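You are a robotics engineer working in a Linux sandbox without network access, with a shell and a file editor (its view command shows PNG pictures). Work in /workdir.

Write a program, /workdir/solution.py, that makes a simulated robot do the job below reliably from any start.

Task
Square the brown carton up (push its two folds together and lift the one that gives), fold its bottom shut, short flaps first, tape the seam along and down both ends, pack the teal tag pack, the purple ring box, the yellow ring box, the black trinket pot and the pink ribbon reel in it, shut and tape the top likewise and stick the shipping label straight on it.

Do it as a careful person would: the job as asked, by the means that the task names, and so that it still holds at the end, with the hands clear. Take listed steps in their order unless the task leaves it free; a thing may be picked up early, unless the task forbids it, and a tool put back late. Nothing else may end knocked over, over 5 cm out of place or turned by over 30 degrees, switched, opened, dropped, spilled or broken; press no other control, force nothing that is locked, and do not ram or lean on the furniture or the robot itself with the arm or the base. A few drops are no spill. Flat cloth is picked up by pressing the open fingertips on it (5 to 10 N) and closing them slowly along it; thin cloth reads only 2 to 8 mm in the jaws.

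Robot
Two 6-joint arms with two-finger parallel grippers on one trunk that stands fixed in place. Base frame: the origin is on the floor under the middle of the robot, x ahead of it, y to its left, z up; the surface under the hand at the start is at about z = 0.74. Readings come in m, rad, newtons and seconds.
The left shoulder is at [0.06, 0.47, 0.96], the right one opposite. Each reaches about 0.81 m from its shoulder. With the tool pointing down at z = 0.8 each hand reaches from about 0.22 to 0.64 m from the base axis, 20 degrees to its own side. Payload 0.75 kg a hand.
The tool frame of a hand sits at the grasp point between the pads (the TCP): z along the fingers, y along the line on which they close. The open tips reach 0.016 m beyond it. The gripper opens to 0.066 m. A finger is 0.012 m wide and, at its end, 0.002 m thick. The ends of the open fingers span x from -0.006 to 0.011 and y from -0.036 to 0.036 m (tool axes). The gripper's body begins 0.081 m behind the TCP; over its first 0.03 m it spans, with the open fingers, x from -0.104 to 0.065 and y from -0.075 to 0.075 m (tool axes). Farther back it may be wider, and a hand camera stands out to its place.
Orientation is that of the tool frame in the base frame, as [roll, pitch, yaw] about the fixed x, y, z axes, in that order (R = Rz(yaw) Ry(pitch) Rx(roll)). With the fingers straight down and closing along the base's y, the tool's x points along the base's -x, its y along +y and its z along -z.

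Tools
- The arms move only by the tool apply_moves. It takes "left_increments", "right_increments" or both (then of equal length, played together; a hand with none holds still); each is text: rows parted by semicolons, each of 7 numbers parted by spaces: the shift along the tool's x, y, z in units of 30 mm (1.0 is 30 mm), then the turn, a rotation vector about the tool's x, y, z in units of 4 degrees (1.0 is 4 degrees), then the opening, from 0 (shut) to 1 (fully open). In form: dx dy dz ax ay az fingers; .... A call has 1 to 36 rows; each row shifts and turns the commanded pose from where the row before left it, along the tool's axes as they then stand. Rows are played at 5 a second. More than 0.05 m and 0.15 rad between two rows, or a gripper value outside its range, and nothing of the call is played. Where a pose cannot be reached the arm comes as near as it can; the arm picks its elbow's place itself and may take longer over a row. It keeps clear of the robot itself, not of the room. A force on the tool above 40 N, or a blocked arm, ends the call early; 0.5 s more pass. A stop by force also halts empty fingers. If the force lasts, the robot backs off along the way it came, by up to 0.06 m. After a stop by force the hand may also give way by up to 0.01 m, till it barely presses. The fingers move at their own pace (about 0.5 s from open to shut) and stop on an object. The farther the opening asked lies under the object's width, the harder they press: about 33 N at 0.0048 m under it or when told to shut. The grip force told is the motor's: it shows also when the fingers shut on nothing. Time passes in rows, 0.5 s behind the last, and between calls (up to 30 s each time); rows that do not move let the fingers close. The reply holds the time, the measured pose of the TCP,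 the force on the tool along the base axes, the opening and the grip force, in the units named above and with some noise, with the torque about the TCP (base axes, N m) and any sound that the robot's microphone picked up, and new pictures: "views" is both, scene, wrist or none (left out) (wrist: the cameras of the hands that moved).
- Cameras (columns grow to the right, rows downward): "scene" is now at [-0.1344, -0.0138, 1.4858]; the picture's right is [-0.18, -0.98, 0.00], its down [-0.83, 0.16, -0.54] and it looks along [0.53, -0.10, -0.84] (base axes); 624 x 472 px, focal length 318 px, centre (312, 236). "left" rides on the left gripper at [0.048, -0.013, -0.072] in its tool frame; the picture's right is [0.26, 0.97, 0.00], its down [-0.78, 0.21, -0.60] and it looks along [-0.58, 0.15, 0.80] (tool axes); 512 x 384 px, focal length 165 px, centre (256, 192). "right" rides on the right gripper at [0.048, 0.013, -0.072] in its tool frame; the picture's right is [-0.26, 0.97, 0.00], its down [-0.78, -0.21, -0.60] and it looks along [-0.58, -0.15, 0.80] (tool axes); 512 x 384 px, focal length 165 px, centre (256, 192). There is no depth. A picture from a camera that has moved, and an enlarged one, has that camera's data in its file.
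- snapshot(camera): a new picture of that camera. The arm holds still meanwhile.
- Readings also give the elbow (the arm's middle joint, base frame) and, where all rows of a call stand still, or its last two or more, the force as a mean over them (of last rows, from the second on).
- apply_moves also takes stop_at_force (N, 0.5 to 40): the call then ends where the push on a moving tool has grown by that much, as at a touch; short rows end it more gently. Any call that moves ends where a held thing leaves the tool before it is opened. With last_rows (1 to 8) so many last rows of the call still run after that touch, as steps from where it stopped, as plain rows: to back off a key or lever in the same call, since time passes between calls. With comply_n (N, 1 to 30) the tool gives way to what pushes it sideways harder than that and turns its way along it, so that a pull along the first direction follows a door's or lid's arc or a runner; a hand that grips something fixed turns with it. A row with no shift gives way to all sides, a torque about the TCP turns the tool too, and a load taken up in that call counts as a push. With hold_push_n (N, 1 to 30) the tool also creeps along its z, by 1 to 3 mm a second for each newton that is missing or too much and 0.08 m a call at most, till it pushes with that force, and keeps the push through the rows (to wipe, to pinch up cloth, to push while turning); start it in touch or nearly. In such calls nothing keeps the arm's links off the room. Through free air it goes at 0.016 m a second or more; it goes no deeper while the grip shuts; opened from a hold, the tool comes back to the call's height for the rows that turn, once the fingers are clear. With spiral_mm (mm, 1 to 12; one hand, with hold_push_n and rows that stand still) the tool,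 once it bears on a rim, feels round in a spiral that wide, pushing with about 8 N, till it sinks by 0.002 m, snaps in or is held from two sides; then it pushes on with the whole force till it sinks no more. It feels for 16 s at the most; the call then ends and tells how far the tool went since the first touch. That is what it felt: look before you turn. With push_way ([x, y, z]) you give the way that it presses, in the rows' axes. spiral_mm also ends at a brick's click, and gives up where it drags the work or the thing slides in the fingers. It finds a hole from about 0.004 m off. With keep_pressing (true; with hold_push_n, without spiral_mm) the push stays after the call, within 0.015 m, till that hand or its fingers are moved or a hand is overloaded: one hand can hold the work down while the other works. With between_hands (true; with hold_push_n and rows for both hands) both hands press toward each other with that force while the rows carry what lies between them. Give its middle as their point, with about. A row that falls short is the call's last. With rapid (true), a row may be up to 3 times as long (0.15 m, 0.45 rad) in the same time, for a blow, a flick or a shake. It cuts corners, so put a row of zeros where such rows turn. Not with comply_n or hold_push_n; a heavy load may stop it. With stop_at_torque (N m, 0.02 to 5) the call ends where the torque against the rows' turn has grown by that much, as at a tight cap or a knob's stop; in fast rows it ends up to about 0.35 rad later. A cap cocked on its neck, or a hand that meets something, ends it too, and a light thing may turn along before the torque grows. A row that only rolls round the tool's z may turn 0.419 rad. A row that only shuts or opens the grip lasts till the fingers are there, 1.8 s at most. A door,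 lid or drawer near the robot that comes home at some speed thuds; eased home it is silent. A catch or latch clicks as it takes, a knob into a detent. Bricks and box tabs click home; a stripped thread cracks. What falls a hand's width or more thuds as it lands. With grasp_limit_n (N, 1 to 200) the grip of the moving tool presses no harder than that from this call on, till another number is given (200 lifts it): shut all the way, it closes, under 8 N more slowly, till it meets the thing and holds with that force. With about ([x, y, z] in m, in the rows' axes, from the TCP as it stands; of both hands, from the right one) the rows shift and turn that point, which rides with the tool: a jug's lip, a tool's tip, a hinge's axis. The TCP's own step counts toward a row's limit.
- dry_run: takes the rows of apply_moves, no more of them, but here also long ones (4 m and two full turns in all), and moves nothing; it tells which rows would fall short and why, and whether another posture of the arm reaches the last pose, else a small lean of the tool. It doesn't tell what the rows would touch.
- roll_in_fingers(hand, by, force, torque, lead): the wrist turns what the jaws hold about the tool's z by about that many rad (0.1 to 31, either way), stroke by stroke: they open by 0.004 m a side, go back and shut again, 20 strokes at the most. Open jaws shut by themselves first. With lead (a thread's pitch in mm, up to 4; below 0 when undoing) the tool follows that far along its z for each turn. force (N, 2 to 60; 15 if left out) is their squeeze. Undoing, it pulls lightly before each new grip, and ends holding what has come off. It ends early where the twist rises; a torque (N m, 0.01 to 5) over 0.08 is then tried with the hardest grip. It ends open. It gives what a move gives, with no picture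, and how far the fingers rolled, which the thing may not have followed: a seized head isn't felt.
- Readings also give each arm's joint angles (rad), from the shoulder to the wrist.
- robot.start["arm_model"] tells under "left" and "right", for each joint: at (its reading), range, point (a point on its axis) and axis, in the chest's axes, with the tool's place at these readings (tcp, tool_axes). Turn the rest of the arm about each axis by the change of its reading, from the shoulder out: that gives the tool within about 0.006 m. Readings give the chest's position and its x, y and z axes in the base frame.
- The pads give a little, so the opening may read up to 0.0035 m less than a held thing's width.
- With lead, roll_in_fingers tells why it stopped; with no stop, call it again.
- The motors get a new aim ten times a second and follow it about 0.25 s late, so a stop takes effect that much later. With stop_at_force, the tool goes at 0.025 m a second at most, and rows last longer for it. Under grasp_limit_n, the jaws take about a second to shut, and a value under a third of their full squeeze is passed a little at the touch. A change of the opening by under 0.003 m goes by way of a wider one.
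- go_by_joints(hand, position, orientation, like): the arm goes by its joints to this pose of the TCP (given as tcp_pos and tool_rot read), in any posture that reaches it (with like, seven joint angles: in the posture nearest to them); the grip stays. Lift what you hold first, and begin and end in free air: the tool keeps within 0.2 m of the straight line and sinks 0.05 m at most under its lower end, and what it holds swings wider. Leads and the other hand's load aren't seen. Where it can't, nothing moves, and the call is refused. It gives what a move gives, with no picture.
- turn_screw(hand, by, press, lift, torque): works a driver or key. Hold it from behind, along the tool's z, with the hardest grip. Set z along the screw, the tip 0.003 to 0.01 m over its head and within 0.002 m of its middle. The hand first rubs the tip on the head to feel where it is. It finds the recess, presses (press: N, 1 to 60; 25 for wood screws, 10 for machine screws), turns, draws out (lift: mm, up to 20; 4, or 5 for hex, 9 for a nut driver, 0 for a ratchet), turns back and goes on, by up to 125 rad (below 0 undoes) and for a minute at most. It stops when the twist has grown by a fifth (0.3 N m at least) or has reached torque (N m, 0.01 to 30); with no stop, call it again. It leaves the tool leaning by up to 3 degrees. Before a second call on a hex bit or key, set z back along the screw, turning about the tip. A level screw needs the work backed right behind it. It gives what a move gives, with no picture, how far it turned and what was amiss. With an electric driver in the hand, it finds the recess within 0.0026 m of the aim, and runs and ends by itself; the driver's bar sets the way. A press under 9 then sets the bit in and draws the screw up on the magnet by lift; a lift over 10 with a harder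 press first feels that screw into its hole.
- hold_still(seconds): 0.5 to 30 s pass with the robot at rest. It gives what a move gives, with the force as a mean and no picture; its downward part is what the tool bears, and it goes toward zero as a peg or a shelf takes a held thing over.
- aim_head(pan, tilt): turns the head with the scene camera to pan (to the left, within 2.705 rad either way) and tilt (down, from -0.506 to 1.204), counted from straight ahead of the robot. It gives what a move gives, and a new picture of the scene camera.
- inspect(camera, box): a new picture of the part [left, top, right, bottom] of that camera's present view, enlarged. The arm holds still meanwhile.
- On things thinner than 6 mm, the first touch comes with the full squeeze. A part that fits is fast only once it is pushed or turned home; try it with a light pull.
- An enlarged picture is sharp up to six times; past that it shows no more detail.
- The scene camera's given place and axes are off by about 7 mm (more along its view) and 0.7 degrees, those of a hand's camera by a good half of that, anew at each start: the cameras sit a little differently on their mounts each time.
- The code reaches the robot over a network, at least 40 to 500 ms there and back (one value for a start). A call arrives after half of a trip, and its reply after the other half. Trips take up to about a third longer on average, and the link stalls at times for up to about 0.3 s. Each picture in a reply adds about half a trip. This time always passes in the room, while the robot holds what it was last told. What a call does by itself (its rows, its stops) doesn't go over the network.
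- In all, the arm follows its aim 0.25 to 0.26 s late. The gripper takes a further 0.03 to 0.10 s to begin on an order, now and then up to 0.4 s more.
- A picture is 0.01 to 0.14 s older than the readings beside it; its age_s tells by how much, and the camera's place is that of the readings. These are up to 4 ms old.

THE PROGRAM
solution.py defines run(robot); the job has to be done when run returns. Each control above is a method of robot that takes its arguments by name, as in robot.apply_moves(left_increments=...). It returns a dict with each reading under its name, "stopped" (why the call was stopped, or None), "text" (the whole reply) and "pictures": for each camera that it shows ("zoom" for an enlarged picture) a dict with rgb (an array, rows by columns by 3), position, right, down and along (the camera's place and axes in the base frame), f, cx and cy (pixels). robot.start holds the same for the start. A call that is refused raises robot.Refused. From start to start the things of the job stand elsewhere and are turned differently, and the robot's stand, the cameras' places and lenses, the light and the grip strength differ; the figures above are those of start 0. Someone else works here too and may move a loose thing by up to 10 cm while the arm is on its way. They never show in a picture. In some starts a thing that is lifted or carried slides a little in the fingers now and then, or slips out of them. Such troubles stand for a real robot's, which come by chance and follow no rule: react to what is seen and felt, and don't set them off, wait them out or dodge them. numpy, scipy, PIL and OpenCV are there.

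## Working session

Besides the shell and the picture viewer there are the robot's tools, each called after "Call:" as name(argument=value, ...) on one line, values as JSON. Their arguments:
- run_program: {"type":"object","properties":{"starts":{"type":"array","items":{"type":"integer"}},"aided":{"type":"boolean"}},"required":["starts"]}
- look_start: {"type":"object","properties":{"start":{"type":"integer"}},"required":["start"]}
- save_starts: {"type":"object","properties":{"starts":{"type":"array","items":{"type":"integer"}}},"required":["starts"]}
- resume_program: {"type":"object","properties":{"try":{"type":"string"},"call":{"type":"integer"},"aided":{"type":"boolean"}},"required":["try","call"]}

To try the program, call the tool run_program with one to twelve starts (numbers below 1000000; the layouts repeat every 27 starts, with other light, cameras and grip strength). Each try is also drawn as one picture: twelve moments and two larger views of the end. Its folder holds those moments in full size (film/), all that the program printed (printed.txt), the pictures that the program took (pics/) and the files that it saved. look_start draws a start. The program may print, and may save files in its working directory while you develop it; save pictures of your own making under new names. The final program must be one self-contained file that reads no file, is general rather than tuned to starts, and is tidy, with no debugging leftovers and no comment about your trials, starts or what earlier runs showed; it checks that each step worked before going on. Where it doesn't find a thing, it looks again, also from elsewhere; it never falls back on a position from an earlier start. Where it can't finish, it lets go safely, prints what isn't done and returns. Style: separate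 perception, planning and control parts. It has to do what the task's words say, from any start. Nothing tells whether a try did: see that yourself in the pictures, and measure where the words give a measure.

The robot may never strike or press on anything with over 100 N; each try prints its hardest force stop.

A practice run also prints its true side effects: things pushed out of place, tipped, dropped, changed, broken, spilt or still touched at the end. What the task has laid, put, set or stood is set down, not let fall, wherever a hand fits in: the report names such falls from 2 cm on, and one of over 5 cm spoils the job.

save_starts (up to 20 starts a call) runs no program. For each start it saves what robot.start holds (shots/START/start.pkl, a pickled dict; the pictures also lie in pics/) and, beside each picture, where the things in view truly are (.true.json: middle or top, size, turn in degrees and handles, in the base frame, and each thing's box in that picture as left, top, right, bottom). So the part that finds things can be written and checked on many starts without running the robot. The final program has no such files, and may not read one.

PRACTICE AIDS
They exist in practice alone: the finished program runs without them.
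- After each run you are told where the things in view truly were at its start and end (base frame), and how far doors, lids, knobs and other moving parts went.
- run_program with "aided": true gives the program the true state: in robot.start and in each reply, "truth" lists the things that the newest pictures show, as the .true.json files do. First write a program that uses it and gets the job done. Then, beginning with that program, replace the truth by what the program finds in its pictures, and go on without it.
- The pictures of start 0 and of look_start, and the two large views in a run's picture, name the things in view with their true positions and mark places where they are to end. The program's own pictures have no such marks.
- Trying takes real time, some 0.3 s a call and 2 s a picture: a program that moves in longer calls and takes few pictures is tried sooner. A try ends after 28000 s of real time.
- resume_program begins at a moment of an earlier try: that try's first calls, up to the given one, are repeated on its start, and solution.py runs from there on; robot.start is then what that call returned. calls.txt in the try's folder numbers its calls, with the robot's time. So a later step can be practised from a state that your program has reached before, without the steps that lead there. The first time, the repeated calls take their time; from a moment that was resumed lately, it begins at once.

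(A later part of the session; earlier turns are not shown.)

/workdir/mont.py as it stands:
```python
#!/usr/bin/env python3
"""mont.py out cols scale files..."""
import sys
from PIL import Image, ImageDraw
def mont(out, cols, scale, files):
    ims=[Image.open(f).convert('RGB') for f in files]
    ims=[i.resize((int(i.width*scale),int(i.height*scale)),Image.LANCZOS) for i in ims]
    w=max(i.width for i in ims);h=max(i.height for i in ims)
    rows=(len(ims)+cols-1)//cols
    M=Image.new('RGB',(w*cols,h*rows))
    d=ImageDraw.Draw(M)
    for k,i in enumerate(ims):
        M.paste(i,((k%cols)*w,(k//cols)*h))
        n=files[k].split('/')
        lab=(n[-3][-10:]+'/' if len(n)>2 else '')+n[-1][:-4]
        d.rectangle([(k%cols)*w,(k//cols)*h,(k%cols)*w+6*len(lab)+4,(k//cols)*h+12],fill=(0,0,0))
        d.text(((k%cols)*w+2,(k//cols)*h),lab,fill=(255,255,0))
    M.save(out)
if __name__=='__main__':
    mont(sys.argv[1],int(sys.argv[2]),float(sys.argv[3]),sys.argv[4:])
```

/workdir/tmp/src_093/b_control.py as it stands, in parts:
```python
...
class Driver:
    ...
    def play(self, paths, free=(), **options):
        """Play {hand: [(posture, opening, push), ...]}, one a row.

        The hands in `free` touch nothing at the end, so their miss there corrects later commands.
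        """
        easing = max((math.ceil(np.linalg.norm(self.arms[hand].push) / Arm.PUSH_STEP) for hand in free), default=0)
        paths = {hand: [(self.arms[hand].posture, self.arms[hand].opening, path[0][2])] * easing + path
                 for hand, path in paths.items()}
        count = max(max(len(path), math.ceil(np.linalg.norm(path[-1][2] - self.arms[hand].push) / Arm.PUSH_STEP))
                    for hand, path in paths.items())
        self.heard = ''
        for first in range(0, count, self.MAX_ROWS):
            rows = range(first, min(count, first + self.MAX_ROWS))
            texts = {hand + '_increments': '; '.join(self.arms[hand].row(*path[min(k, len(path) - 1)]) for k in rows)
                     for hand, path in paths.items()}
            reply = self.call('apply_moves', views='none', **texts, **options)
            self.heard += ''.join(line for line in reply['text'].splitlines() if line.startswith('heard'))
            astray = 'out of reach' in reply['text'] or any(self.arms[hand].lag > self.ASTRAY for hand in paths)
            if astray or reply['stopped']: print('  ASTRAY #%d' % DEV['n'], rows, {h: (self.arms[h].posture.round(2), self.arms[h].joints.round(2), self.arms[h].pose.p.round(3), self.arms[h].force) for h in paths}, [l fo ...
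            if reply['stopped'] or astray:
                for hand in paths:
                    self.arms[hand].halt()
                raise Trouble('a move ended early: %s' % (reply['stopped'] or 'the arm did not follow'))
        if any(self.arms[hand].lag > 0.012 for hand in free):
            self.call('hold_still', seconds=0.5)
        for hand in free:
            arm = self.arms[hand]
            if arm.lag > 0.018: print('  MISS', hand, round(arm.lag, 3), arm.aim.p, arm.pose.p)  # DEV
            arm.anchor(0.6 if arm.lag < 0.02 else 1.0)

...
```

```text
truly, at the start (base frame, m): brown carton middle [0.412, -0.042, 0.742], turned -113.0 degrees; teal tag pack middle [0.49, 0.212, 0.76], turned -90.0 degrees; brown carton inside top [0.376, -0.026, 0.818], turned -113.0 degrees; purple ring box middle [0.319, 0.262, 0.768], turned -90.0 degrees; yellow ring box middle [0.319, 0.162, 0.768], turned -90.0 degrees; black trinket pot middle [0.406, 0.262, 0.771], turned -90.0 degrees; pink ribbon reel middle [0.406, 0.162, 0.761], turned -90.0 degrees; shipping label middle [0.637, 0.219, 0.815], turned -94.0 degrees; brown carton back bottom flap middle [0.277, -0.148, 0.751], turned to 0.0 degrees (shut 90.0, open 0.0); brown carton front bottom flap middle [0.335, -0.009, 0.742], turned to 0.0 degrees (shut 90.0, open 0.0); brown carton left bottom flap middle [0.352, 0.022, 0.748], turned to 0.0 degrees (shut 90.0, open 0.0); black work board middle [0.404, 0.212, 0.744], turned -90.0 degrees; brown carton back wall middle [0.354, -0.18, 0.751], turned to 178.0 degrees (shut 90.0, open 0.0); brown carton left wall middle [0.426, -0.009, 0.748], turned to 2.0 degrees (shut 90.0, open 0.0); brown carton back top flap middle [0.432, -0.212, 0.751], turned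 to 0.0 degrees (shut 90.0, open 0.0); brown carton front top flap middle [0.49, -0.074, 0.742], turned to 0.0 degrees (shut 90.0, open 0.0)
truly, at the end (base frame, m): brown carton middle [0.389, -0.023, 0.787], turned -6.0 degrees; brown carton inside top [0.38, -0.1, 0.748], turned -6.0 degrees; pink ribbon reel middle [0.418, -0.142, 0.76], turned -95.0 degrees; shipping label middle [0.385, -0.071, 0.835], turned -96.0 degrees; red tape gun middle [0.495, -0.437, 0.769], turned -4.0 degrees; brown carton back wall middle [0.376, -0.177, 0.787], turned to 91.8 degrees (shut 90.0, open 0.0); black work board middle [0.404, 0.212, 0.744], turned -90.0 degrees
truly, parts that move: brown carton back bottom flap turns from 90 (shut) to 0 (open) degrees: 0 at the start, -96.8 to 90.4 on the way, 90 at the end; brown carton front bottom flap turns from 90 (shut) to 0 (open) degrees: 0 at the start, -68.9 to 90.6 on the way, 90 at the end; brown carton left bottom flap turns from 90 (shut) to 0 (open) degrees: 0 at the start, -45.4 to 117.2 on the way, 89.7 at the end; brown carton back wall turns from 90 (shut) to 0 (open) degrees: 178 at the start, 45 to 178 on the way, 91.8 at the end; brown carton left wall turns from 90 (shut) to 0 (open) degrees: 2 at the start, 2 to 135 on the way, 88.2 at the end; brown carton back top flap turns from 90 (shut) to 0 (open) degrees: 0 at the start, -100.5 to 90.3 on the way, 90 at the end; brown carton front top flap turns from 90 (shut) to 0 (open) degrees: 0 at the start, -98 to 90.5 on the way, 90.3 at the end; brown carton left top flap turns from 90 (shut) to 0 (open) degrees: 0 at the start, -54.8 to 116.2 on the way, 90 at the end
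The label lies 0 degrees askew, 0 mm from its spot.
The carton is packed, taped and labelled.

start 64: the program ran to its end; ended at 1653 s after 700 calls; force stops 0; side effects: none; picture: runs/093_start64/film.png
truly, at the start (base frame, m): brown carton middle [0.37, -0.15, 0.742], turned -64.0 degrees; teal tag pack middle [0.326, 0.082, 0.76], turned 176.0 degrees; brown carton inside top [0.334, -0.168, 0.818], turned -64.0 degrees; purple ring box middle [0.388, 0.249, 0.768], turned 176.0 degrees; yellow ring box middle [0.288, 0.256, 0.768], turned 176.0 degrees; black trinket pot middle [0.381, 0.162, 0.771], turned 176.0 degrees; pink ribbon reel middle [0.282, 0.169, 0.761], turned 176.0 degrees; shipping label middle [0.57, 0.075, 0.815], turned -117.0 degrees; brown carton left bottom flap middle [0.282, -0.154, 0.748], turned to 0.0 degrees (shut 90.0, open 0.0); brown carton left wall middle [0.354, -0.119, 0.748], turned to 2.0 degrees (shut 90.0, open 0.0); brown carton front bottom flap middle [0.294, -0.187, 0.742], turned to 0.0 degrees (shut 90.0, open 0.0); black work board middle [0.332, 0.168, 0.744], turned 176.0 degrees; brown carton left top flap middle [0.426, -0.084, 0.748], turned to 0.0 degrees (shut 90.0, open 0.0); brown carton front top flap middle [0.445, -0.113, 0.742], turned to 0.0 degrees (shut 90.0, open 0.0); brown carton back bottom flap middle [0.36, -0.322, 0.751], turned to 0.0 degrees (shut 90.0, open 0.0); brown carton back wall middle [0.436, -0.285, 0.751], turned to 178.0 degrees (shut 90.0, open 0.0)
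truly, at the end (base frame, m): brown carton middle [0.387, -0.012, 0.787], turned -5.0 degrees; brown carton inside top [0.381, -0.089, 0.748], turned -5.0 degrees; pink ribbon reel middle [0.426, -0.133, 0.76], turned 171.0 degrees; shipping label middle [0.384, -0.06, 0.835], turned -95.0 degrees; red tape gun middle [0.424, -0.598, 0.769], turned -2.0 degrees; brown carton back wall middle [0.38, -0.166, 0.787], turned to 92.4 degrees (shut 90.0, open 0.0)
truly, parts that move: brown carton left bottom flap turns from 90 (shut) to 0 (open) degrees: 0 at the start, -44.2 to 119.3 on the way, 89.7 at the end; brown carton left wall turns from 90 (shut) to 0 (open) degrees: 2 at the start, 2 to 135 on the way, 87.6 at the end; brown carton front bottom flap turns from 90 (shut) to 0 (open) degrees: 0 at the start, -70.2 to 90.4 on the way, 90 at the end; brown carton left top flap turns from 90 (shut) to 0 (open) degrees: 0 at the start, -56.3 to 118.5 on the way, 89.9 at the end; brown carton front top flap turns from 90 (shut) to 0 (open) degrees: 0 at the start, -103 to 90.6 on the way, 90.3 at the end; brown carton back bottom flap turns from 90 (shut) to 0 (open) degrees: 0 at the start, -97.3 to 90.3 on the way, 90 at the end; brown carton back wall turns from 90 (shut) to 0 (open) degrees: 178 at the start, 45 to 178 on the way, 92.4 at the end; brown carton back top flap turns from 90 (shut) to 0 (open) degrees: 0 at the start, -99.3 to 90.3 on the way, 90 at the end
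Trying again, as the teal tag pack is no longer where it was seen.
Trying again, as the teal tag pack is no longer where it was seen.
The label lies 0 degrees askew, 1 mm from its spot.
The carton is packed, taped and labelled.

start 65: the program ran to its end; ended at 1400 s after 705 calls; force stops 0; side effects: none; picture: runs/093_start65/film.png
truly, at the start (base frame, m): brown carton middle [0.394, -0.102, 0.742], turned -71.0 degrees; teal tag pack middle [0.378, 0.284, 0.76], turned -7.0 degrees; brown carton inside top [0.356, -0.115, 0.818], turned -71.0 degrees; purple ring box middle [0.309, 0.12, 0.768], turned -7.0 degrees; yellow ring box middle [0.408, 0.109, 0.768], turned -7.0 degrees; black trinket pot middle [0.319, 0.207, 0.771], turned -7.0 degrees; pink ribbon reel middle [0.418, 0.195, 0.761], turned -7.0 degrees; shipping label middle [0.618, 0.066, 0.815], turned -72.0 degrees; brown carton left bottom flap middle [0.307, -0.095, 0.748], turned to 0.0 degrees (shut 90.0, open 0.0); brown carton front bottom flap middle [0.314, -0.129, 0.742], turned to 0.0 degrees (shut 90.0, open 0.0); brown carton left wall middle [0.382, -0.069, 0.748], turned to 2.0 degrees (shut 90.0, open 0.0); brown carton back bottom flap middle [0.363, -0.271, 0.751], turned to 0.0 degrees (shut 90.0, open 0.0); brown carton back wall middle [0.442, -0.244, 0.751], turned to 178.0 degrees (shut 90.0, open 0.0); brown carton left top flap middle [0.458, -0.043, 0.748], turned to 0.0 degrees (shut 90.0, open 0.0); brown carton front top flap middle [0.473, -0.075, 0.742], turned to 0.0 degrees (shut 90.0, open 0.0); brown carton back top flap middle [0.521, -0.217, 0.751], turned to 0.0 degrees (shut 90.0, open 0.0)
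truly, at the end (base frame, m): brown carton middle [0.39, -0.02, 0.787], turned -4.0 degrees; brown carton inside top [0.385, -0.096, 0.748], turned -4.0 degrees; pink ribbon reel middle [0.43, -0.135, 0.76], turned -10.0 degrees; shipping label middle [0.393, -0.065, 0.835], turned -93.0 degrees; red tape gun middle [0.48, -0.541, 0.769], turned -2.0 degrees; black work board middle [0.368, 0.199, 0.744], turned -6.0 degrees; brown carton back wall middle [0.386, -0.173, 0.787], turned to 92.6 degrees (shut 90.0, open 0.0)
truly, parts that move: brown carton left bottom flap turns from 90 (shut) to 0 (open) degrees: 0 at the start, -43.7 to 121 on the way, 89.7 at the end; brown carton front bottom flap turns from 90 (shut) to 0 (open) degrees: 0 at the start, -66.9 to 90.5 on the way, 90 at the end; brown carton left wall turns from 90 (shut) to 0 (open) degrees: 2 at the start, 2 to 135 on the way, 87.4 at the end; brown carton back bottom flap turns from 90 (shut) to 0 (open) degrees: 0 at the start, -98.9 to 90.3 on the way, 90 at the end; brown carton back wall turns from 90 (shut) to 0 (open) degrees: 178 at the start, 45 to 178 on the way, 92.6 at the end; brown carton left top flap turns from 90 (shut) to 0 (open) degrees: 0 at the start, -61.1 to 118.2 on the way, 90 at the end; brown carton front top flap turns from 90 (shut) to 0 (open) degrees: 0 at the start, -102.6 to 90.4 on the way, 90.3 at the end; brown carton back top flap turns from 90 (shut) to 0 (open) degrees: 0 at the start, -98 to 90.3 on the way, 89.9 at the end
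Trying again, as the left flap does not go down.
The label lies 0 degrees askew, 3 mm from its spot.
The carton is packed, taped and labelled.
```

View /workdir/runs/093_start62/film.png

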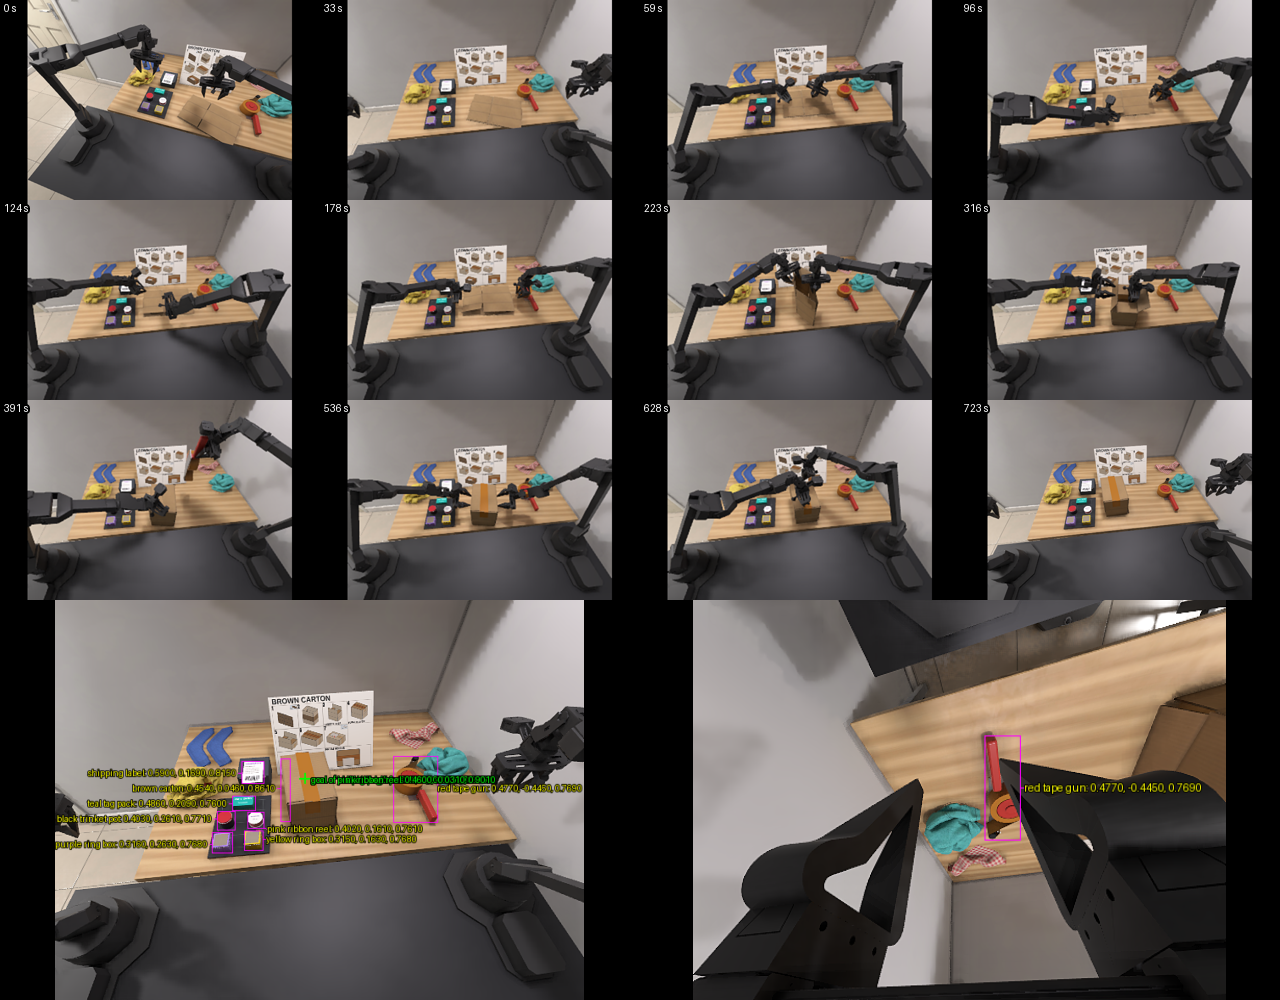

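```bash
cd /workdir; awk 'NR>=195 && NR<=300' runs/093_start62/calls.txt | tr '\n' ';' | sed 's/apply_moves/m/g; s/ s / /g'; echo; ls runs/093_start62/pics | grep png | tr '\n' ' '; sed -n 1,150p src/e_things.py
```

```text
195 373.4 snapshot;196 375.2 m;197 378.4 m;198 381.9 m;199 383.2 m;200 384.9 hold_still;201 385.0 snapshot;202 391.3 m;203 394.1 m;204 395.6 m;205 395.8 snapshot;206 397.1 m;207 397.2 snapshot;208 398.6 m;209 398.8 snapshot;210 400.3 m;211 400.4 snapshot;212 401.7 m;213 401.8 snapshot;214 403.6 m;215 403.7 snapshot;216 405.2 m;217 405.3 snapshot;218 406.8 m;219 406.9 snapshot;220 409.2 m;221 409.4 snapshot;222 411.2 m;223 411.4 snapshot;224 412.9 m;225 413.1 snapshot;226 414.3 m;227 414.5 snapshot;228 415.7 m;229 415.9 snapshot;230 418.4 m;231 418.5 snapshot;232 422.6 m;233 424.4 m;234 426.0 go_by_joints;235 433.2 m;236 435.3 m;237 435.4 snapshot;238 438.1 m;239 438.3 snapshot;240 441.0 m;241 441.1 snapshot;242 447.2 m;243 448.4 hold_still;244 449.6 m;245 450.6 m;246 452.5 m;247 454.3 m;248 454.4 snapshot;249 456.8 m;250 456.9 snapshot;251 458.6 m;252 458.7 snapshot;253 460.9 m;254 461.0 snapshot;255 463.2 m;256 463.3 snapshot;257 464.8 m;258 464.9 snapshot;259 466.5 m;260 466.6 snapshot;261 468.2 m;262 468.3 snapshot;263 469.6 m;264 469.7 snapshot;265 471.0 m;266 471.1 snapshot;267 472.8 m;268 472.9 snapshot;269 474.8 m;270 475.0 snapshot;271 476.9 m;272 477.0 snapshot;273 479.1 m;274 483.0 m;275 490.7 m;276 498.6 m;277 500.7 m;278 501.8 go_by_joints;279 502.7 m;280 504.1 m;281 507.5 m;282 508.9 m;283 516.8 m;284 518.6 m;285 518.8 inspect;286 527.4 m;287 528.9 m;288 530.4 go_by_joints;289 533.6 m;290 533.8 inspect;291 535.4 m;292 536.4 m;293 537.5 m;294 538.5 m;295 540.8 m;296 542.0 m;297 543.4 m;298 545.3 m;299 552.0 m;300 553.5 go_by_joints;
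000_left.png 000_right.png 000_scene.png 001_scene.png 004_left.png 005_right.png 009_left.png 010_right.png 013_left.png 014_right.png 018_left.png 019_right.png 023_left.png 024_right.png 027_left.png 029_right.png 031_zoom.png 032_zoom.png 033_zoom.png 034_zoom.png 036_zoom.png 037_zoom.png 038_zoom.png 039_zoom.png 040_zoom.png 041_zoom.png 042_zoom.png 043_zoom.png 044_zoom.png 045_zoom.png 049_zoom.png 060_zoom.png 066_zoom.png 083_zoom.png 086_zoom.png 100_zoom.png 106_zoom.png 122_zoom.png 124_zoom.png 137_zoom.png 140_zoom.png 148_zoom.png 151_zoom.png 159_zoom.png 161_zoom.png 180_zoom.png 181_zoom.png 185_zoom.png 194_zoom.png 196_zoom.png 227_zoom.png 228_zoom.png 233_right.png 239_right.png 244_right.png 246_right.png 248_right.png 250_right.png 252_right.png 254_right.png 256_right.png 258_right.png 260_right.png 262_right.png 265_right.png 267_right.png 269_right.png 271_right.png 278_right.png 280_right.png 282_right.png 289_right.png 291_right.png 294_right.png 296_right.png 298_right.png 300_right.png 302_right.png 304_right.png 306_right.png 308_right.png 310_right.png 312_right.png 314_right.png 329_zoom.png 334_zoom.png 347_zoom.png 348_zoom.png 349_zoom.png 350_zoom.png 354_right.png 356_zoom.png 357_zoom.png 358_zoom.png 359_zoom.png 360_zoom.png 361_zoom.png 364_zoom.png 365_zoom.png 367_zoom.png 369_zoom.png 376_zoom.png 377_zoom.png 378_zoom.png 381_zoom.png 388_zoom.png 389_zoom.png 390_zoom.png 392_zoom.png 393_zoom.png 396_zoom.png 400_zoom.png 401_zoom.png 402_zoom.png 405_zoom.png 406_zoom.png 407_zoom.png 410_zoom.png 411_zoom.png 412_zoom.png 415_zoom.png 416_zoom.png 418_left.png 421_right.png 423_zoom.png # ======================================================================================
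# Perception: the things of the job
# ======================================================================================

CARD, FLAP = 0.0034, 0.075
HALF_LENGTH, HALF_WIDTH = 0.11, 0.075
HALF_HEIGHTS = (0.0455, 0.042)  # of the long and the short walls
MOUTH = Pose((0, 0, 0.0445))  # amid the upper creases, from amid the walls


def tube_figure(shear, upper, lower, out):
    """The carton about the middle of its walls: left, near, right and far wall, each with two flaps."""
    slant = HALF_WIDTH * heading(rad(shear))
    corners = [slant + HALF_LENGTH * X, slant - HALF_LENGTH * X, -slant - HALF_LENGTH * X, -slant + HALF_LENGTH * X]
    figure = Figure()
    for k, corner in enumerate(corners):
        side, half = corners[(k + 1) % 4] - corner, HALF_HEIGHTS[k % 2]
        along = unit(side)
        outward = vec(along[1], -along[0], 0)
        figure += Figure.panel(corner + out * outward + half * Z, -2 * half * Z, side, sides=3)
        for up, angle in ((Z, upper[k]), (-Z, lower)):
            way, face = up * cos(angle) - outward * sin(angle), outward * cos(angle) + up * sin(angle)
            figure += Figure.panel(corner + 0.003 * along + half * up + out * face, side - 0.006 * along, FLAP * way, sides=3)
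    return figure


class Carton:
    """The carton as it is seen or expected.

    It is lying (on its front wall, whose middle is at x, y; the yaw points to the right fold), upended (standing on
    its top flaps), on end or upright; the yaw is then that of the seam. The shear is the angle between its walls,
    and the upper flaps count from straight, inward positive, both in degrees. Lying, the far flap is the upper left one.
    """

    HEIGHTS = {'upended': 0.1205, 'on end': 0.1135, 'upright': 0.049}  # of the walls' middle
    FIELDS = ('x', 'y', 'yaw', 'shear', 'left', 'near', 'right', 'far')

    def __init__(self, stance, x, y, yaw, shear=90, left=0, near=0, right=0, far=0):
        self.stance, self.x, self.y, self.yaw, self.shear = stance, x, y, yaw, shear
        self.left, self.near, self.right, self.far = left, near, right, far

    def but(self, **changes):
        return Carton(**{**vars(self), **changes})

    def at(self, place):
        return self.but(x=place.p[0], y=place.p[1], yaw=place.yaw)

    @property
    def values(self):
        return [getattr(self, field) for field in self.FIELDS]

    @property
    def place(self):
        return level(self.x, self.y, self.yaw)

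    @property
    def walls(self):
        """The frame amid the walls, with x along the seam and z toward the flaps that are being worked on."""
        if self.stance == 'lying':
            middle = (HALF_WIDTH * cos(self.shear), 0, CARD + HALF_WIDTH * sin(self.shear))
            return self.place @ Pose(middle, np.column_stack([-X, -Z, -Y]))
        return self.place @ Pose(self.HEIGHTS[self.stance] * Z, turn(Y, rad(90 if self.stance == 'on end' else 0)))

    @property
    def mouth(self):
        return self.walls @ MOUTH

    @property
    def figure(self):
        return tube_figure(self.shear, self.values[4:], 90 if self.stance == 'upright' else 0,
                           CARD if self.stance == 'lying' else CARD / 2).placed(self.walls)

    def is_at(self, place, distance, degrees):
        shift, angle = self.place.gap(place)
        return shift < distance and angle < rad(degrees)


def robot_pixels(picture):
    """Where the picture is dark and grey, as the arms are."""
    rgb = cv2.GaussianBlur(picture.rgb.astype(np.float32), (0, 0), 1.0)
    grey = ((rgb[..., 0] < 1.2 * rgb[..., 2] + 4) & (rgb.max(2) < 110)).astype(np.uint8)
    return cv2.dilate(cv2.morphologyEx(grey, cv2.MORPH_OPEN, np.ones((7, 7))), np.ones((7, 7))) > 0


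def carton_match(edges, guess, doubts):
    return Match(edges, lambda values: Carton(guess.stance, *values).figure, guess.values, (0.1, 0.1, 0.4, *doubts))


def flap_lift(edges, carton):
    """The angle of the lying carton's upper left flap: the first edge that is met from its crease on."""
    for angle in range(-45, 0):
        ends = edges.picture.pixels(carton.but(far=angle).figure.lines[-5])
        if edges.read(edges.sharp, *np.linspace(*ends, 40).T, ends[1] - ends[0]).mean() > 0.45:
            return angle
    return 0


def find_carton(picture, guesses, reach, swing):
    """The carton that fits the picture best, within reach of one of the guesses, and the quality of that fit."""
    edges, results = Edges(picture, robot_pixels(picture)), []
    for guess in guesses:
        if guess.stance == 'lying':
            doubts, scanned = (15, 0.1, 0.1, 0.1, 5), {3: np.arange(0, 60, 3.0)}
        elif guess.stance == 'on end':
            doubts, scanned = (2, 0.1, 0.1, 0.1, 0.1), {}
        else:
            doubts, scanned = (20, 25, 25, 25, 25), {index: np.arange(-75, 96, 5.0) for index in (4, 5, 6, 7)}
            if guess.stance == 'upended':
                scanned = {3: np.arange(18, 120, 4.0), **scanned}
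        match = carton_match(edges, guess, doubts)
        match.solve(match.places(reach, swing, 3), scanned)
        found = Carton(guess.stance, *match.values)
        results.append((match.score, found.but(far=flap_lift(edges, found)) if guess.stance == 'lying' else found, match.quality))
        note(match)  # DEV
    return max(results, key=lambda result: result[0])[1:]


def carton_now(picture, carton):
    """The carton where the picture shows it, if it was moved as a whole; else where it was."""
    match = carton_match(Edges(picture, robot_pixels(picture)), carton, [1] * 5)
    score = match.solve().score
    near = match.values
    match.solve(match.places(0.12, rad(30), 2))
    note(match, 'stay %.0f' % score)  # DEV
    return Carton(carton.stance, *(match.values if match.score > 1.2 * score + 5 else near))


# Where the tape belongs: each face's frame from the mouth, with x along the tape, and the span along that.
TAPED_FACES = {'seam': (Pose(CARD * Z), (-0.104, 0.105)),
               'near end': (Pose(-(HALF_LENGTH + CARD / 2) * X, turn(Y, rad(90))), (0.008, 0.053)),
               'far end': (Pose((HALF_LENGTH + CARD / 2) * X, turn(Y, rad(90))), (0.008, 0.053))}


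def tape_share(picture, mouth, name):
    """How much of a face's middle line is under tape, which is less blue than the card beside it."""
    face, span = TAPED_FACES[name]
    rgb = cv2.blur(picture.sample(grid(mouth @ face, span, (-0.06, 0.061), 0.002)).astype(np.float32), (3, 1)) + 5
    blue, aside = np.log(rgb[..., 2] / rgb[..., 0]), np.abs(np.arange(-30, 31)) * 0.002
    taped = blue < np.median(blue[aside > 0.042]) - 0.15
    note_tape(picture, name, rgb, blue, aside, taped)  # DEV
    return np.mean(taped[(aside > 0.003) & (aside < 0.011)].mean(0) > 0.7)


COLOURS = {'teal': (37, 172, 162), 'purple': (168, 129, 222), 'yellow': (230, 197, 60), 'red': (196, 48, 57),
           'white': (235, 228, 224), 'grey': (153, 138, 122)}


def likeness(rgb, colour):
    """How much (0 to 1) white-balanced pixels have the named colour, in light or in some shade."""
    ratios = np.log(rgb + 20) - np.log(np.array(COLOURS[colour]) + 20)
```

```bash
cd /workdir && P=runs/093_start62/pics; ./mont.py tmp/m.png 4 0.5 $P/{329,334,347,348,350,356,357,358,359,360,361,364}_zoom.png; awk 'NR>=300 && NR<=335' runs/093_start62/calls.txt | tr '\n' ';' | sed 's/apply_moves/m/g; s/ s / /g'; cat src/d_edges.py
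```

```text
300 553.5 go_by_joints;301 557.0 m;302 557.1 inspect;303 557.9 inspect;304 559.3 inspect;305 560.2 inspect;306 566.1 m;307 567.3 hold_still;308 567.4 snapshot;309 573.4 m;310 573.5 inspect;311 574.3 inspect;312 578.4 inspect;313 579.2 inspect;314 580.0 inspect;315 581.3 inspect;316 588.8 m;317 595.3 m;318 595.5 inspect;319 596.2 inspect;320 597.4 inspect;321 604.3 m;322 604.4 inspect;323 606.1 m;324 607.2 hold_still;325 609.1 m;326 610.5 m;327 611.6 m;328 618.3 m;329 618.4 inspect;330 619.2 inspect;331 620.4 inspect;332 627.6 m;333 627.8 inspect;334 629.6 m;335 630.7 hold_still;# ======================================================================================
# Perception: laying wire figures of things on the edges in a picture
# ======================================================================================

class Figure:
    """Lines to be seen (pairs of ends), and the panels (corner and two sides) that may hide them."""

    def __init__(self, lines=(), panels=()):
        self.lines, self.panels = np.reshape(lines, (-1, 2, 3)), np.reshape(panels, (-1, 3, 3))

    def __add__(self, other):
        return Figure(np.r_[self.lines, other.lines], np.r_[self.panels, other.panels])

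    def placed(self, frame):
        return Figure(frame.at(self.lines), self.panels @ frame.R.T + np.outer((1, 0, 0), frame.p))

    @classmethod
    def panel(cls, corner, a, b, sides=4):
        ends = [corner, corner + b, corner + a + b, corner + a, corner]
        return cls(list(zip(ends, ends[1:]))[:sides], [corner, a, b])

    @classmethod
    def oblong(cls, length, width, height):
        return cls(cls.panel(vec(-length / 2, -width / 2, height), length * X, width * Y).lines)

    @classmethod
    def block(cls, low, high):
        sides, figure = np.diag(high - low), cls()
        for k in range(3):
            a, b = sides[k - 1], sides[k - 2]
            figure += cls.panel(low, a, b, sides=0) + cls.panel(high, -a, -b, sides=0)
            figure += cls([(corner, corner + sides[k]) for corner in (low, low + a, low + b, low + a + b)])
        return figure

    @classmethod
    def loop(cls, corners):
        return cls(list(zip(corners, np.roll(corners, -1, 0))))

    @classmethod
    def ring(cls, centre, radius):
        return cls.loop([centre + radius * heading(rad(angle)) for angle in range(0, 360, 15)])

    @classmethod
    def drum(cls, centre, radius, half):
        low, high = cls.ring(centre - half * Z, radius), cls.ring(centre + half * Z, radius)
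        return low + high + cls(panels=[(a, b - a, 2 * half * Z) for a, b in low.lines])

    def stations(self, spacing):
        """Evenly spread places on the lines, as (line, share of its length)."""
        counts = np.maximum(1, np.round(np.linalg.norm(self.lines[:, 1] - self.lines[:, 0], axis=1) / spacing))
        return np.repeat(np.arange(len(counts)), counts.astype(int)), np.concatenate([(np.arange(n) + 0.5) / n for n in counts])

    def points(self, stations):
        line, share = stations
        return self.lines[line, 0] + share[:, None] * (self.lines[line, 1] - self.lines[line, 0])

    def hides(self, points, eye):
        corner, a, b = self.panels.transpose(1, 0, 2)
        normal = np.cross(a, b)
        normal /= np.linalg.norm(normal, axis=1, keepdims=True)
        front, behind = ((eye - corner) * normal).sum(1), ((corner - points[:, None]) * normal).sum(2)
        through = (front * behind > 0) & (np.abs(behind) > 0.0025)
        hit = eye + (points - eye)[:, None] * (front / np.where(through, front + behind, 1))[..., None] - corner
        for side in (a, b):
            through &= np.abs((hit * side).sum(2) / (side * side).sum(1) - 0.5) < 0.51
        return through.any(1)

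    def distance(self, points):
        """How near the points come to the panels."""
        corner, a, b = self.panels.transpose(1, 0, 2)
        off = points[:, None] - corner
        for side in (a, b):
            off = off - side * np.clip((off * side).sum(2) / (side * side).sum(1), 0, 1)[..., None]
        return np.linalg.norm(off, axis=2).min()


class Edges:
    """How plainly (0 to 1) a picture shows a straight edge, by direction and pixel."""

    WAYS, FAINT, CHANCE = 12, 0.07, 0.25

    def __init__(self, picture, unknown=None):
        self.picture = picture
        logs = cv2.GaussianBlur(np.log(picture.rgb.astype(np.float32) + 15), (0, 0), 0.8)
        right, down = cv2.Sobel(logs, -1, 1, 0, scale=0.35), cv2.Sobel(logs, -1, 0, 1, scale=0.35)
        steps = []
        for angle in np.arange(self.WAYS) * math.pi / self.WAYS:
            run = np.round(5 * heading(angle)[:2]).astype(int)
            line = cv2.line(np.zeros((11, 11), np.float32), 5 - run, 5 + run, 1)
            step = cv2.filter2D(down * math.cos(angle) - right * math.sin(angle), -1, line / line.sum())
            steps.append(cv2.transform(step * step, np.ones((1, 3), np.float32)))
        peak = cv2.dilate(np.max(steps, 0), np.ones((3, 3))) + 1e-9
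        self.sharp = np.square(steps) / (peak * (peak + self.FAINT ** 2))
        self.known = np.ones(self.sharp.shape, bool) & (True if unknown is None else ~unknown)

    def spread(self, pixels):
        """The map with each edge widened by so many pixels a side, less what chance gives."""
        size = 2 * round(pixels) + 1
        return self.known * np.array([cv2.blur(cv2.dilate(way, np.ones((size, size))), (size, size)) - self.CHANCE
                                      for way in self.sharp])

    def read(self, table, x, y, tangents):
        """The table's values at the pixels, for edges in these directions; nought outside the picture."""
        way = np.round(np.arctan2(tangents[..., 1], tangents[..., 0]) * self.WAYS / math.pi).astype(int) % self.WAYS
        height, width = self.known.shape[1:]
        inside = (x >= 0) & (x < width) & (y >= 0) & (y < height)
        return np.take(table, ((way * height + y.astype(int)) * width + x.astype(int)) * inside) * inside


class Match:
    """The values for which a shape (a function from values to a Figure) lies best on a picture's edges."""

    STEP, SPACING = 0.005, 0.007

    def __init__(self, edges, shape, guess, doubt):
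        self.edges, self.picture, self.shape = edges, edges.picture, shape
        self.guess, self.doubt = np.array(guess, float), np.array(doubt, float)
        self.values = self.guess.copy()
        figure = shape(self.guess)
        self.stations = figure.stations(self.SPACING)
        self.scale = self.picture.f / self.picture.pose.local(figure.lines.mean((0, 1)))[2]
        self.size = np.linalg.norm(np.ptp(figure.lines.reshape(-1, 3), axis=0)) / 2
        self.wide = edges.spread(0.6 * self.STEP * self.scale)
        self.quality = self.score = 0.0

    def view(self, values):
        """The figure's points, their lines' directions in the picture, and how much each point counts.

        Points that fall together in the picture share one count.
        """
        figure = self.shape(values)
        points, ends = figure.points(self.stations), figure.lines[self.stations[0]]
        run = self.picture.pixels(ends[:, 1]) - self.picture.pixels(ends[:, 0])
        tangents = run / (np.linalg.norm(run, axis=1, keepdims=True) + 1e-9)
        seen = ~figure.hides(points, self.picture.pose.p)
        pixels = self.picture.pixels(points[seen]) / (self.SPACING * self.scale)
        pairs = spatial.cKDTree(np.c_[pixels, 2 * tangents[seen] ** 2]).query_pairs(0.7, output_type='ndarray')
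        weight = np.zeros(len(points))
        weight[seen] = 1 / (1 + np.bincount(pairs.ravel(), minlength=seen.sum()))
        return points, tangents, weight

    def rough(self, values):
        points, tangents, weight = self.view(values)
        return (self.edges.read(self.wide, *self.picture.pixels(points).T, tangents) - Edges.CHANCE) @ weight

    def places(self, reach, swing, count):
        """The best few values that differ from the guess by a level shift and a turn (the first three values)."""
        steps = np.arange(-round(reach / self.STEP), round(reach / self.STEP) + 1) * self.STEP
        shifts = np.stack(np.meshgrid(steps, steps, [0], indexing='ij'), -1) @ self.picture.pose.R
        turns = np.linspace(-swing, swing, 1 + 2 * math.ceil(swing / min(0.2, 2 * self.STEP / self.size)))
        scores = []
        for angle in turns:
            points, tangents, weight = self.view(self.guess + angle * np.eye(len(self.guess))[2])
            used = np.flatnonzero(weight)[::1 + np.count_nonzero(weight) // 200]
            local = self.picture.pose.local(points[used]).T.astype(np.float32)[:, None, None]
            x, y, z = local + np.moveaxis(shifts, -1, 0).astype(np.float32)
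            z = np.maximum(z, 0.01)
            x, y = (float(centre) + float(self.picture.f) * side / z for centre, side in zip(self.picture.centre, (x, y)))
            scores.append(self.edges.read(self.wide, x, y, tangents[used]) @ weight[used] * weight.sum() / weight[used].sum())
        scores = np.array(scores)
        peaks = np.argwhere(scores == ndimage.maximum_filter(scores, 5))
        best = peaks[np.argsort(-scores[tuple(peaks.T)])[:count]]
        return [np.r_[self.guess[:3] + (steps[i], steps[j], turns[k]), self.guess[3:]] for k, i, j in best
                if scores.max() - scores[k, i, j] <= 0.25 * abs(scores.max())]

    def scan(self, values, index, options):
        """The values with one of them set to the best of its options."""
        trials = np.tile(values, (len(options), 1))
        trials[:, index] = options
        offs = (options - self.guess[index]) / self.doubt[index]
        return trials[np.argmax([self.rough(trial) for trial in trials] - 0.6 * offs ** 2)]

    def refine(self, values):
        """Draw the lines onto the nearest edges, looking less and less far to their sides."""
        sides = np.arange(-12, 12.1, 0.5)
        for window in np.geomspace(max(2.0, self.STEP * self.scale), 1.5, 12):
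            points, tangents, weight = self.view(values)
            pixels, normals = self.picture.pixels(points), tangents[:, ::-1] * (-1, 1)
            weight = weight * self.edges.read(self.edges.known, *pixels.T, tangents)
            found = self.edges.read(self.edges.sharp, *(pixels.T[..., None] + normals.T[..., None] * sides), tangents[:, None])
            pull = found * np.exp(-0.5 * (sides / window) ** 2)
            miss = pull @ sides / (pull.sum(1) + 1e-6)
            trust = np.sqrt(weight * pull.max(1)) / (2 * window)
            slopes = np.transpose([((self.picture.pixels(self.shape(values + step).points(self.stations)) - pixels) * normals).sum(1)
                                   for step in 1e-3 * np.diag(self.doubt)]) / 1e-3
            change = np.linalg.lstsq(np.r_[slopes * trust[:, None], np.eye(len(values))],
                                     np.r_[1.3 * miss * trust, (self.guess - values) / self.doubt], rcond=None)[0]
            values = values + change * self.doubt
        plain = (found * np.exp(-0.5 * (sides / max(2.0, 0.002 * self.scale)) ** 2)).max(1)
        return values, (plain - Edges.CHANCE) @ weight, plain @ weight / (weight.sum() + 10)

    def solve(self, starts=None, scanned=None):
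        """Refine from each start, trying the options in {index: options} on the way, and keep the best."""
        results = []
        for values in [self.guess] if starts is None else starts:
            for _ in range(2 if scanned else 1):
                for index, options in (scanned or {}).items():
                    values = self.scan(values, index, options)
                values, score, quality = self.refine(values)
            results.append((values, score, quality))
        self.values, self.score, self.quality = max(results, key=lambda result: result[1])
        return self
```

View /workdir/tmp/m.png

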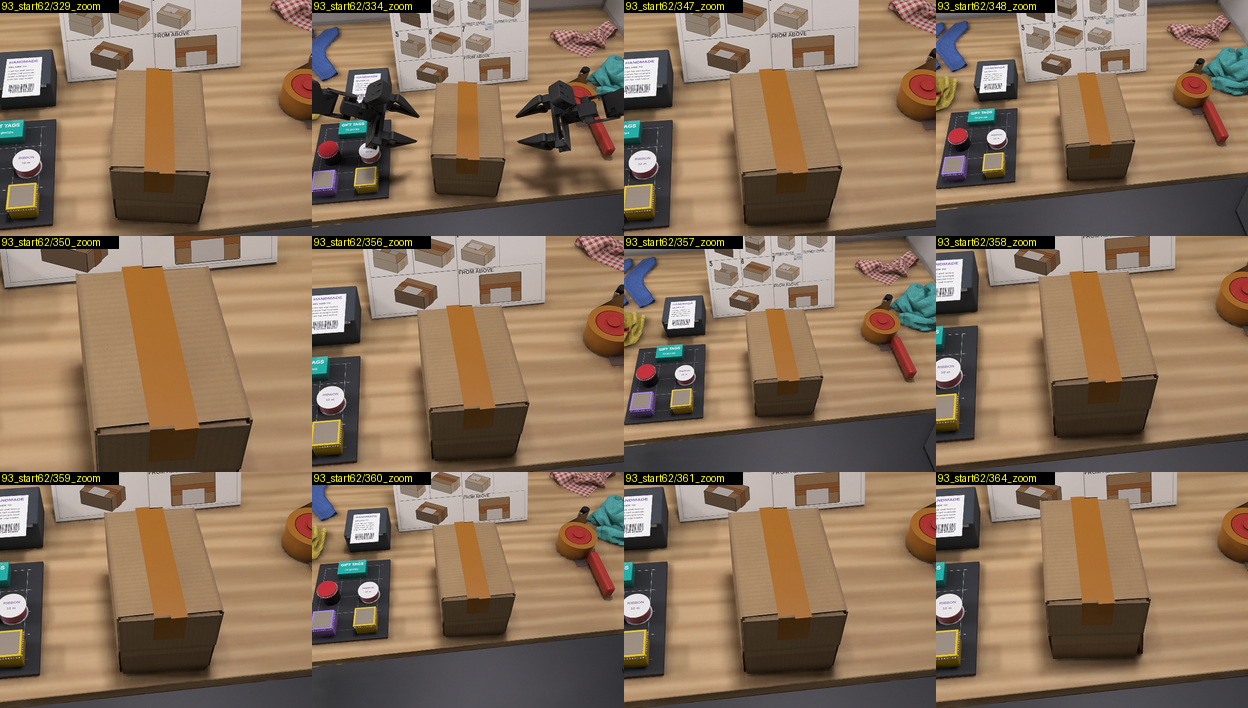

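```bash
cd /workdir && sed -n 150,243p src/e_things.py; P=runs/093_start57/pics; F=$(ls $P/*.png | tail -42); echo $F | sed "s#$P/##g"; ./mont.py tmp/m.png 7 0.36 $F
```

```text
    ratios = np.log(rgb + 20) - np.log(np.array(COLOURS[colour]) + 20)
    light = ratios.mean(-1)
    cast = np.linalg.norm(ratios - light[..., None], axis=-1)
    plain = colour in ('white', 'grey')
    return np.exp(-(cast / (0.12 if plain else 0.3)) ** 2 - (light / (0.3 if plain else 0.7)) ** 2).astype(np.float32)


def band_mean(values, inner, outer):
    """The mean over a ring about each cell."""
    distance = np.hypot(*np.mgrid[-int(outer):int(outer) + 1, -int(outer):int(outer) + 1])
    band = ((distance >= inner) & (distance <= outer)).astype(np.float32)
    return cv2.filter2D(values, -1, band / band.sum())


def fit_rigid(edges, figure, guess, reach, swing):
    """The frame near the guess in which a figure that stands level fits best, and the quality of that fit."""
    match = Match(edges, lambda values: figure.placed(level(*values, guess.p[2])),
                  (*guess.p[:2], guess.yaw), (reach + 0.01, reach + 0.01, swing + 0.001))
    match.solve(match.places(reach, swing, 2))
    note(match, quiet=True)  # DEV
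    return level(*match.values, guess.p[2]), match.quality


class Thing:
    """A rigid thing that stands level, known by its figure and by a patch of colour on its top, over its frame's origin."""

    def __init__(self, name, figure, height, radius, middle, rim, slack, swing, sure_fit=0.4):
        self.name, self.figure, self.height, self.sure_fit = name, figure, height, sure_fit
        self.radius, self.middle, self.rim = radius, middle, rim
        self.slack, self.swing = slack, swing  # how far the thing may be from the patch, and turned from the base axes

    def patches(self, picture, centre, reach):
        """Places with the one colour in the middle, the other at the rim and none of it beyond: (strength, point)."""
        step = 0.003
        points = grid(Pose(centre), (-reach, reach), (-reach, reach), step)
        rgb = picture.sample(points) * picture.gains
        inside, around = likeness(rgb, self.middle) * picture.shows(points), likeness(rgb, self.rim)
        size = self.radius / step
        score = (band_mean(inside, 0, 0.65 * size) * band_mean(around, 0.8 * size, 1.1 * size)
                 * (1 - band_mean(around, 2 * size, 2.4 * size)) ** 3)
        peaks = np.argwhere((score == ndimage.maximum_filter(score, 9)) & (score > max(0.02, 0.3 * score.max())))
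        return sorted(((score[i, j], points[i, j]) for i, j in peaks), key=lambda patch: -patch[0])[:3]

    def find(self, picture, centre, reach, floor=lambda point: TABLE):
        """The thing's frame within reach of the centre, on the height that `floor` gives, and the fit's quality."""
        edges, results = Edges(picture), [(0, None, 0.0)]
        for strength, point in self.patches(picture, vec(*centre[:2], floor(centre) + self.height), reach + 0.04):
            frame, quality = fit_rigid(edges, self.figure, level(*point[:2], 0, floor(point)), self.slack, self.swing)
            results.append(((quality > self.sure_fit) + quality * strength ** 0.3, frame, quality))
            note_thing(self, frame, quality, strength)  # DEV
        return max(results, key=lambda result: result[0])[1:]


class Good(Thing):
    """A thing to be packed. Its frame is under its middle, with x across its width."""

    def __init__(self, name, length, width, height, is_round, middle, rim):
        top = Figure.ring(height * Z, width / 2) if is_round else Figure.oblong(width, length, height)
        if middle != rim:
            top += Figure.oblong(width - 0.008, length - 0.008, height)
        super().__init__(name, top, height, width / 2, middle, rim, 0.012, 0 if is_round else math.pi / 2)
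        self.width, self.opening = width, min(OPEN, width + 0.014)
        self.body = (Figure.drum(height / 2 * Z, width / 2, height / 2) if is_round else
                     Figure.block(vec(-width / 2, -length / 2, 0), vec(width / 2, length / 2, height)))
        self.plain_fit = 0.36 if is_round else 0.43 if length == width else 0.53  # more than its body fits where it isn't
        self.turns = np.arange(0, 360, 15 if is_round else 90 if length == width else 180)  # that leave it the same

    def is_at(self, picture, frame, reach, least):
        """Whether a near view shows the good's body within reach of the frame, with a fit of at least that quality."""
        found, quality = fit_rigid(Edges(picture), self.body, frame, reach, rad(10))
        keep(picture, 'g%04d' % DEV['n']) if DEV['pics'] else 0; note_thing(self, found, quality, 0); print('   off', (frame.local(found.p) * 1000).round())  # DEV
        return quality > least and found.gap(frame)[0] < reach


GOODS = [Good('teal tag pack', 0.075, 0.045, 0.024, False, 'teal', 'teal'),
         Good('purple ring box', 0.051, 0.051, 0.04, False, 'grey', 'purple'),
         Good('yellow ring box', 0.051, 0.051, 0.04, False, 'grey', 'yellow'),
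         Good('black trinket pot', 0.049, 0.049, 0.046, True, 'red', 'red'),
         Good('pink ribbon reel', 0.052, 0.052, 0.026, True, 'white', 'white')]
BOARD_HALF, BOARD_HEIGHT = vec(0.1, 0.125, 0), 0.008
BOARD = Figure.oblong(*2 * BOARD_HALF[:2], BOARD_HEIGHT)

LABEL_LENGTH, LABEL_WIDTH, FEEDER_HEIGHT = 0.114, 0.076, 0.075
LABEL = Thing('shipping label', Figure.oblong(LABEL_LENGTH, LABEL_WIDTH, 0), 0, 0.036, 'white', 'white', 0.04, rad(50), 0.52)
FEEDER = (Figure.block(vec(-0.045, -0.06, -FEEDER_HEIGHT), vec(0.075, 0.06, 0))  # from the label on it
          + Figure.block(vec(-LABEL_LENGTH, -LABEL_WIDTH, -0.06) / 2, vec(LABEL_LENGTH, LABEL_WIDTH, 0) / 2))


def label_shade(picture, label):
    """How much darker it is just before the label's near edge than farther off; an edge that stands up casts a shadow."""
    red = np.median(picture.sample(grid(label, vec(-0.02, 0) - LABEL_LENGTH / 2, (-0.03, 0.03), 0.001))[..., 0], 0)
    return 1 - red[-7:].min() / np.median(red[:8])


334_zoom.png 335_zoom.png 336_zoom.png 339_right.png 341_zoom.png 346_zoom.png 360_zoom.png 366_zoom.png 379_zoom.png 380_zoom.png 384_zoom.png 390_zoom.png 392_zoom.png 406_zoom.png 407_zoom.png 408_zoom.png 411_right.png 421_right.png 424_zoom.png 425_zoom.png 428_left.png 430_zoom.png 431_zoom.png 434_left.png 446_zoom.png 447_zoom.png 450_left.png 462_zoom.png 463_zoom.png 466_right.png 469_zoom.png 470_zoom.png 473_right.png 476_zoom.png 477_zoom.png 481_right.png 484_zoom.png 485_zoom.png 488_right.png 491_zoom.png 492_zoom.png 495_right.png
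```

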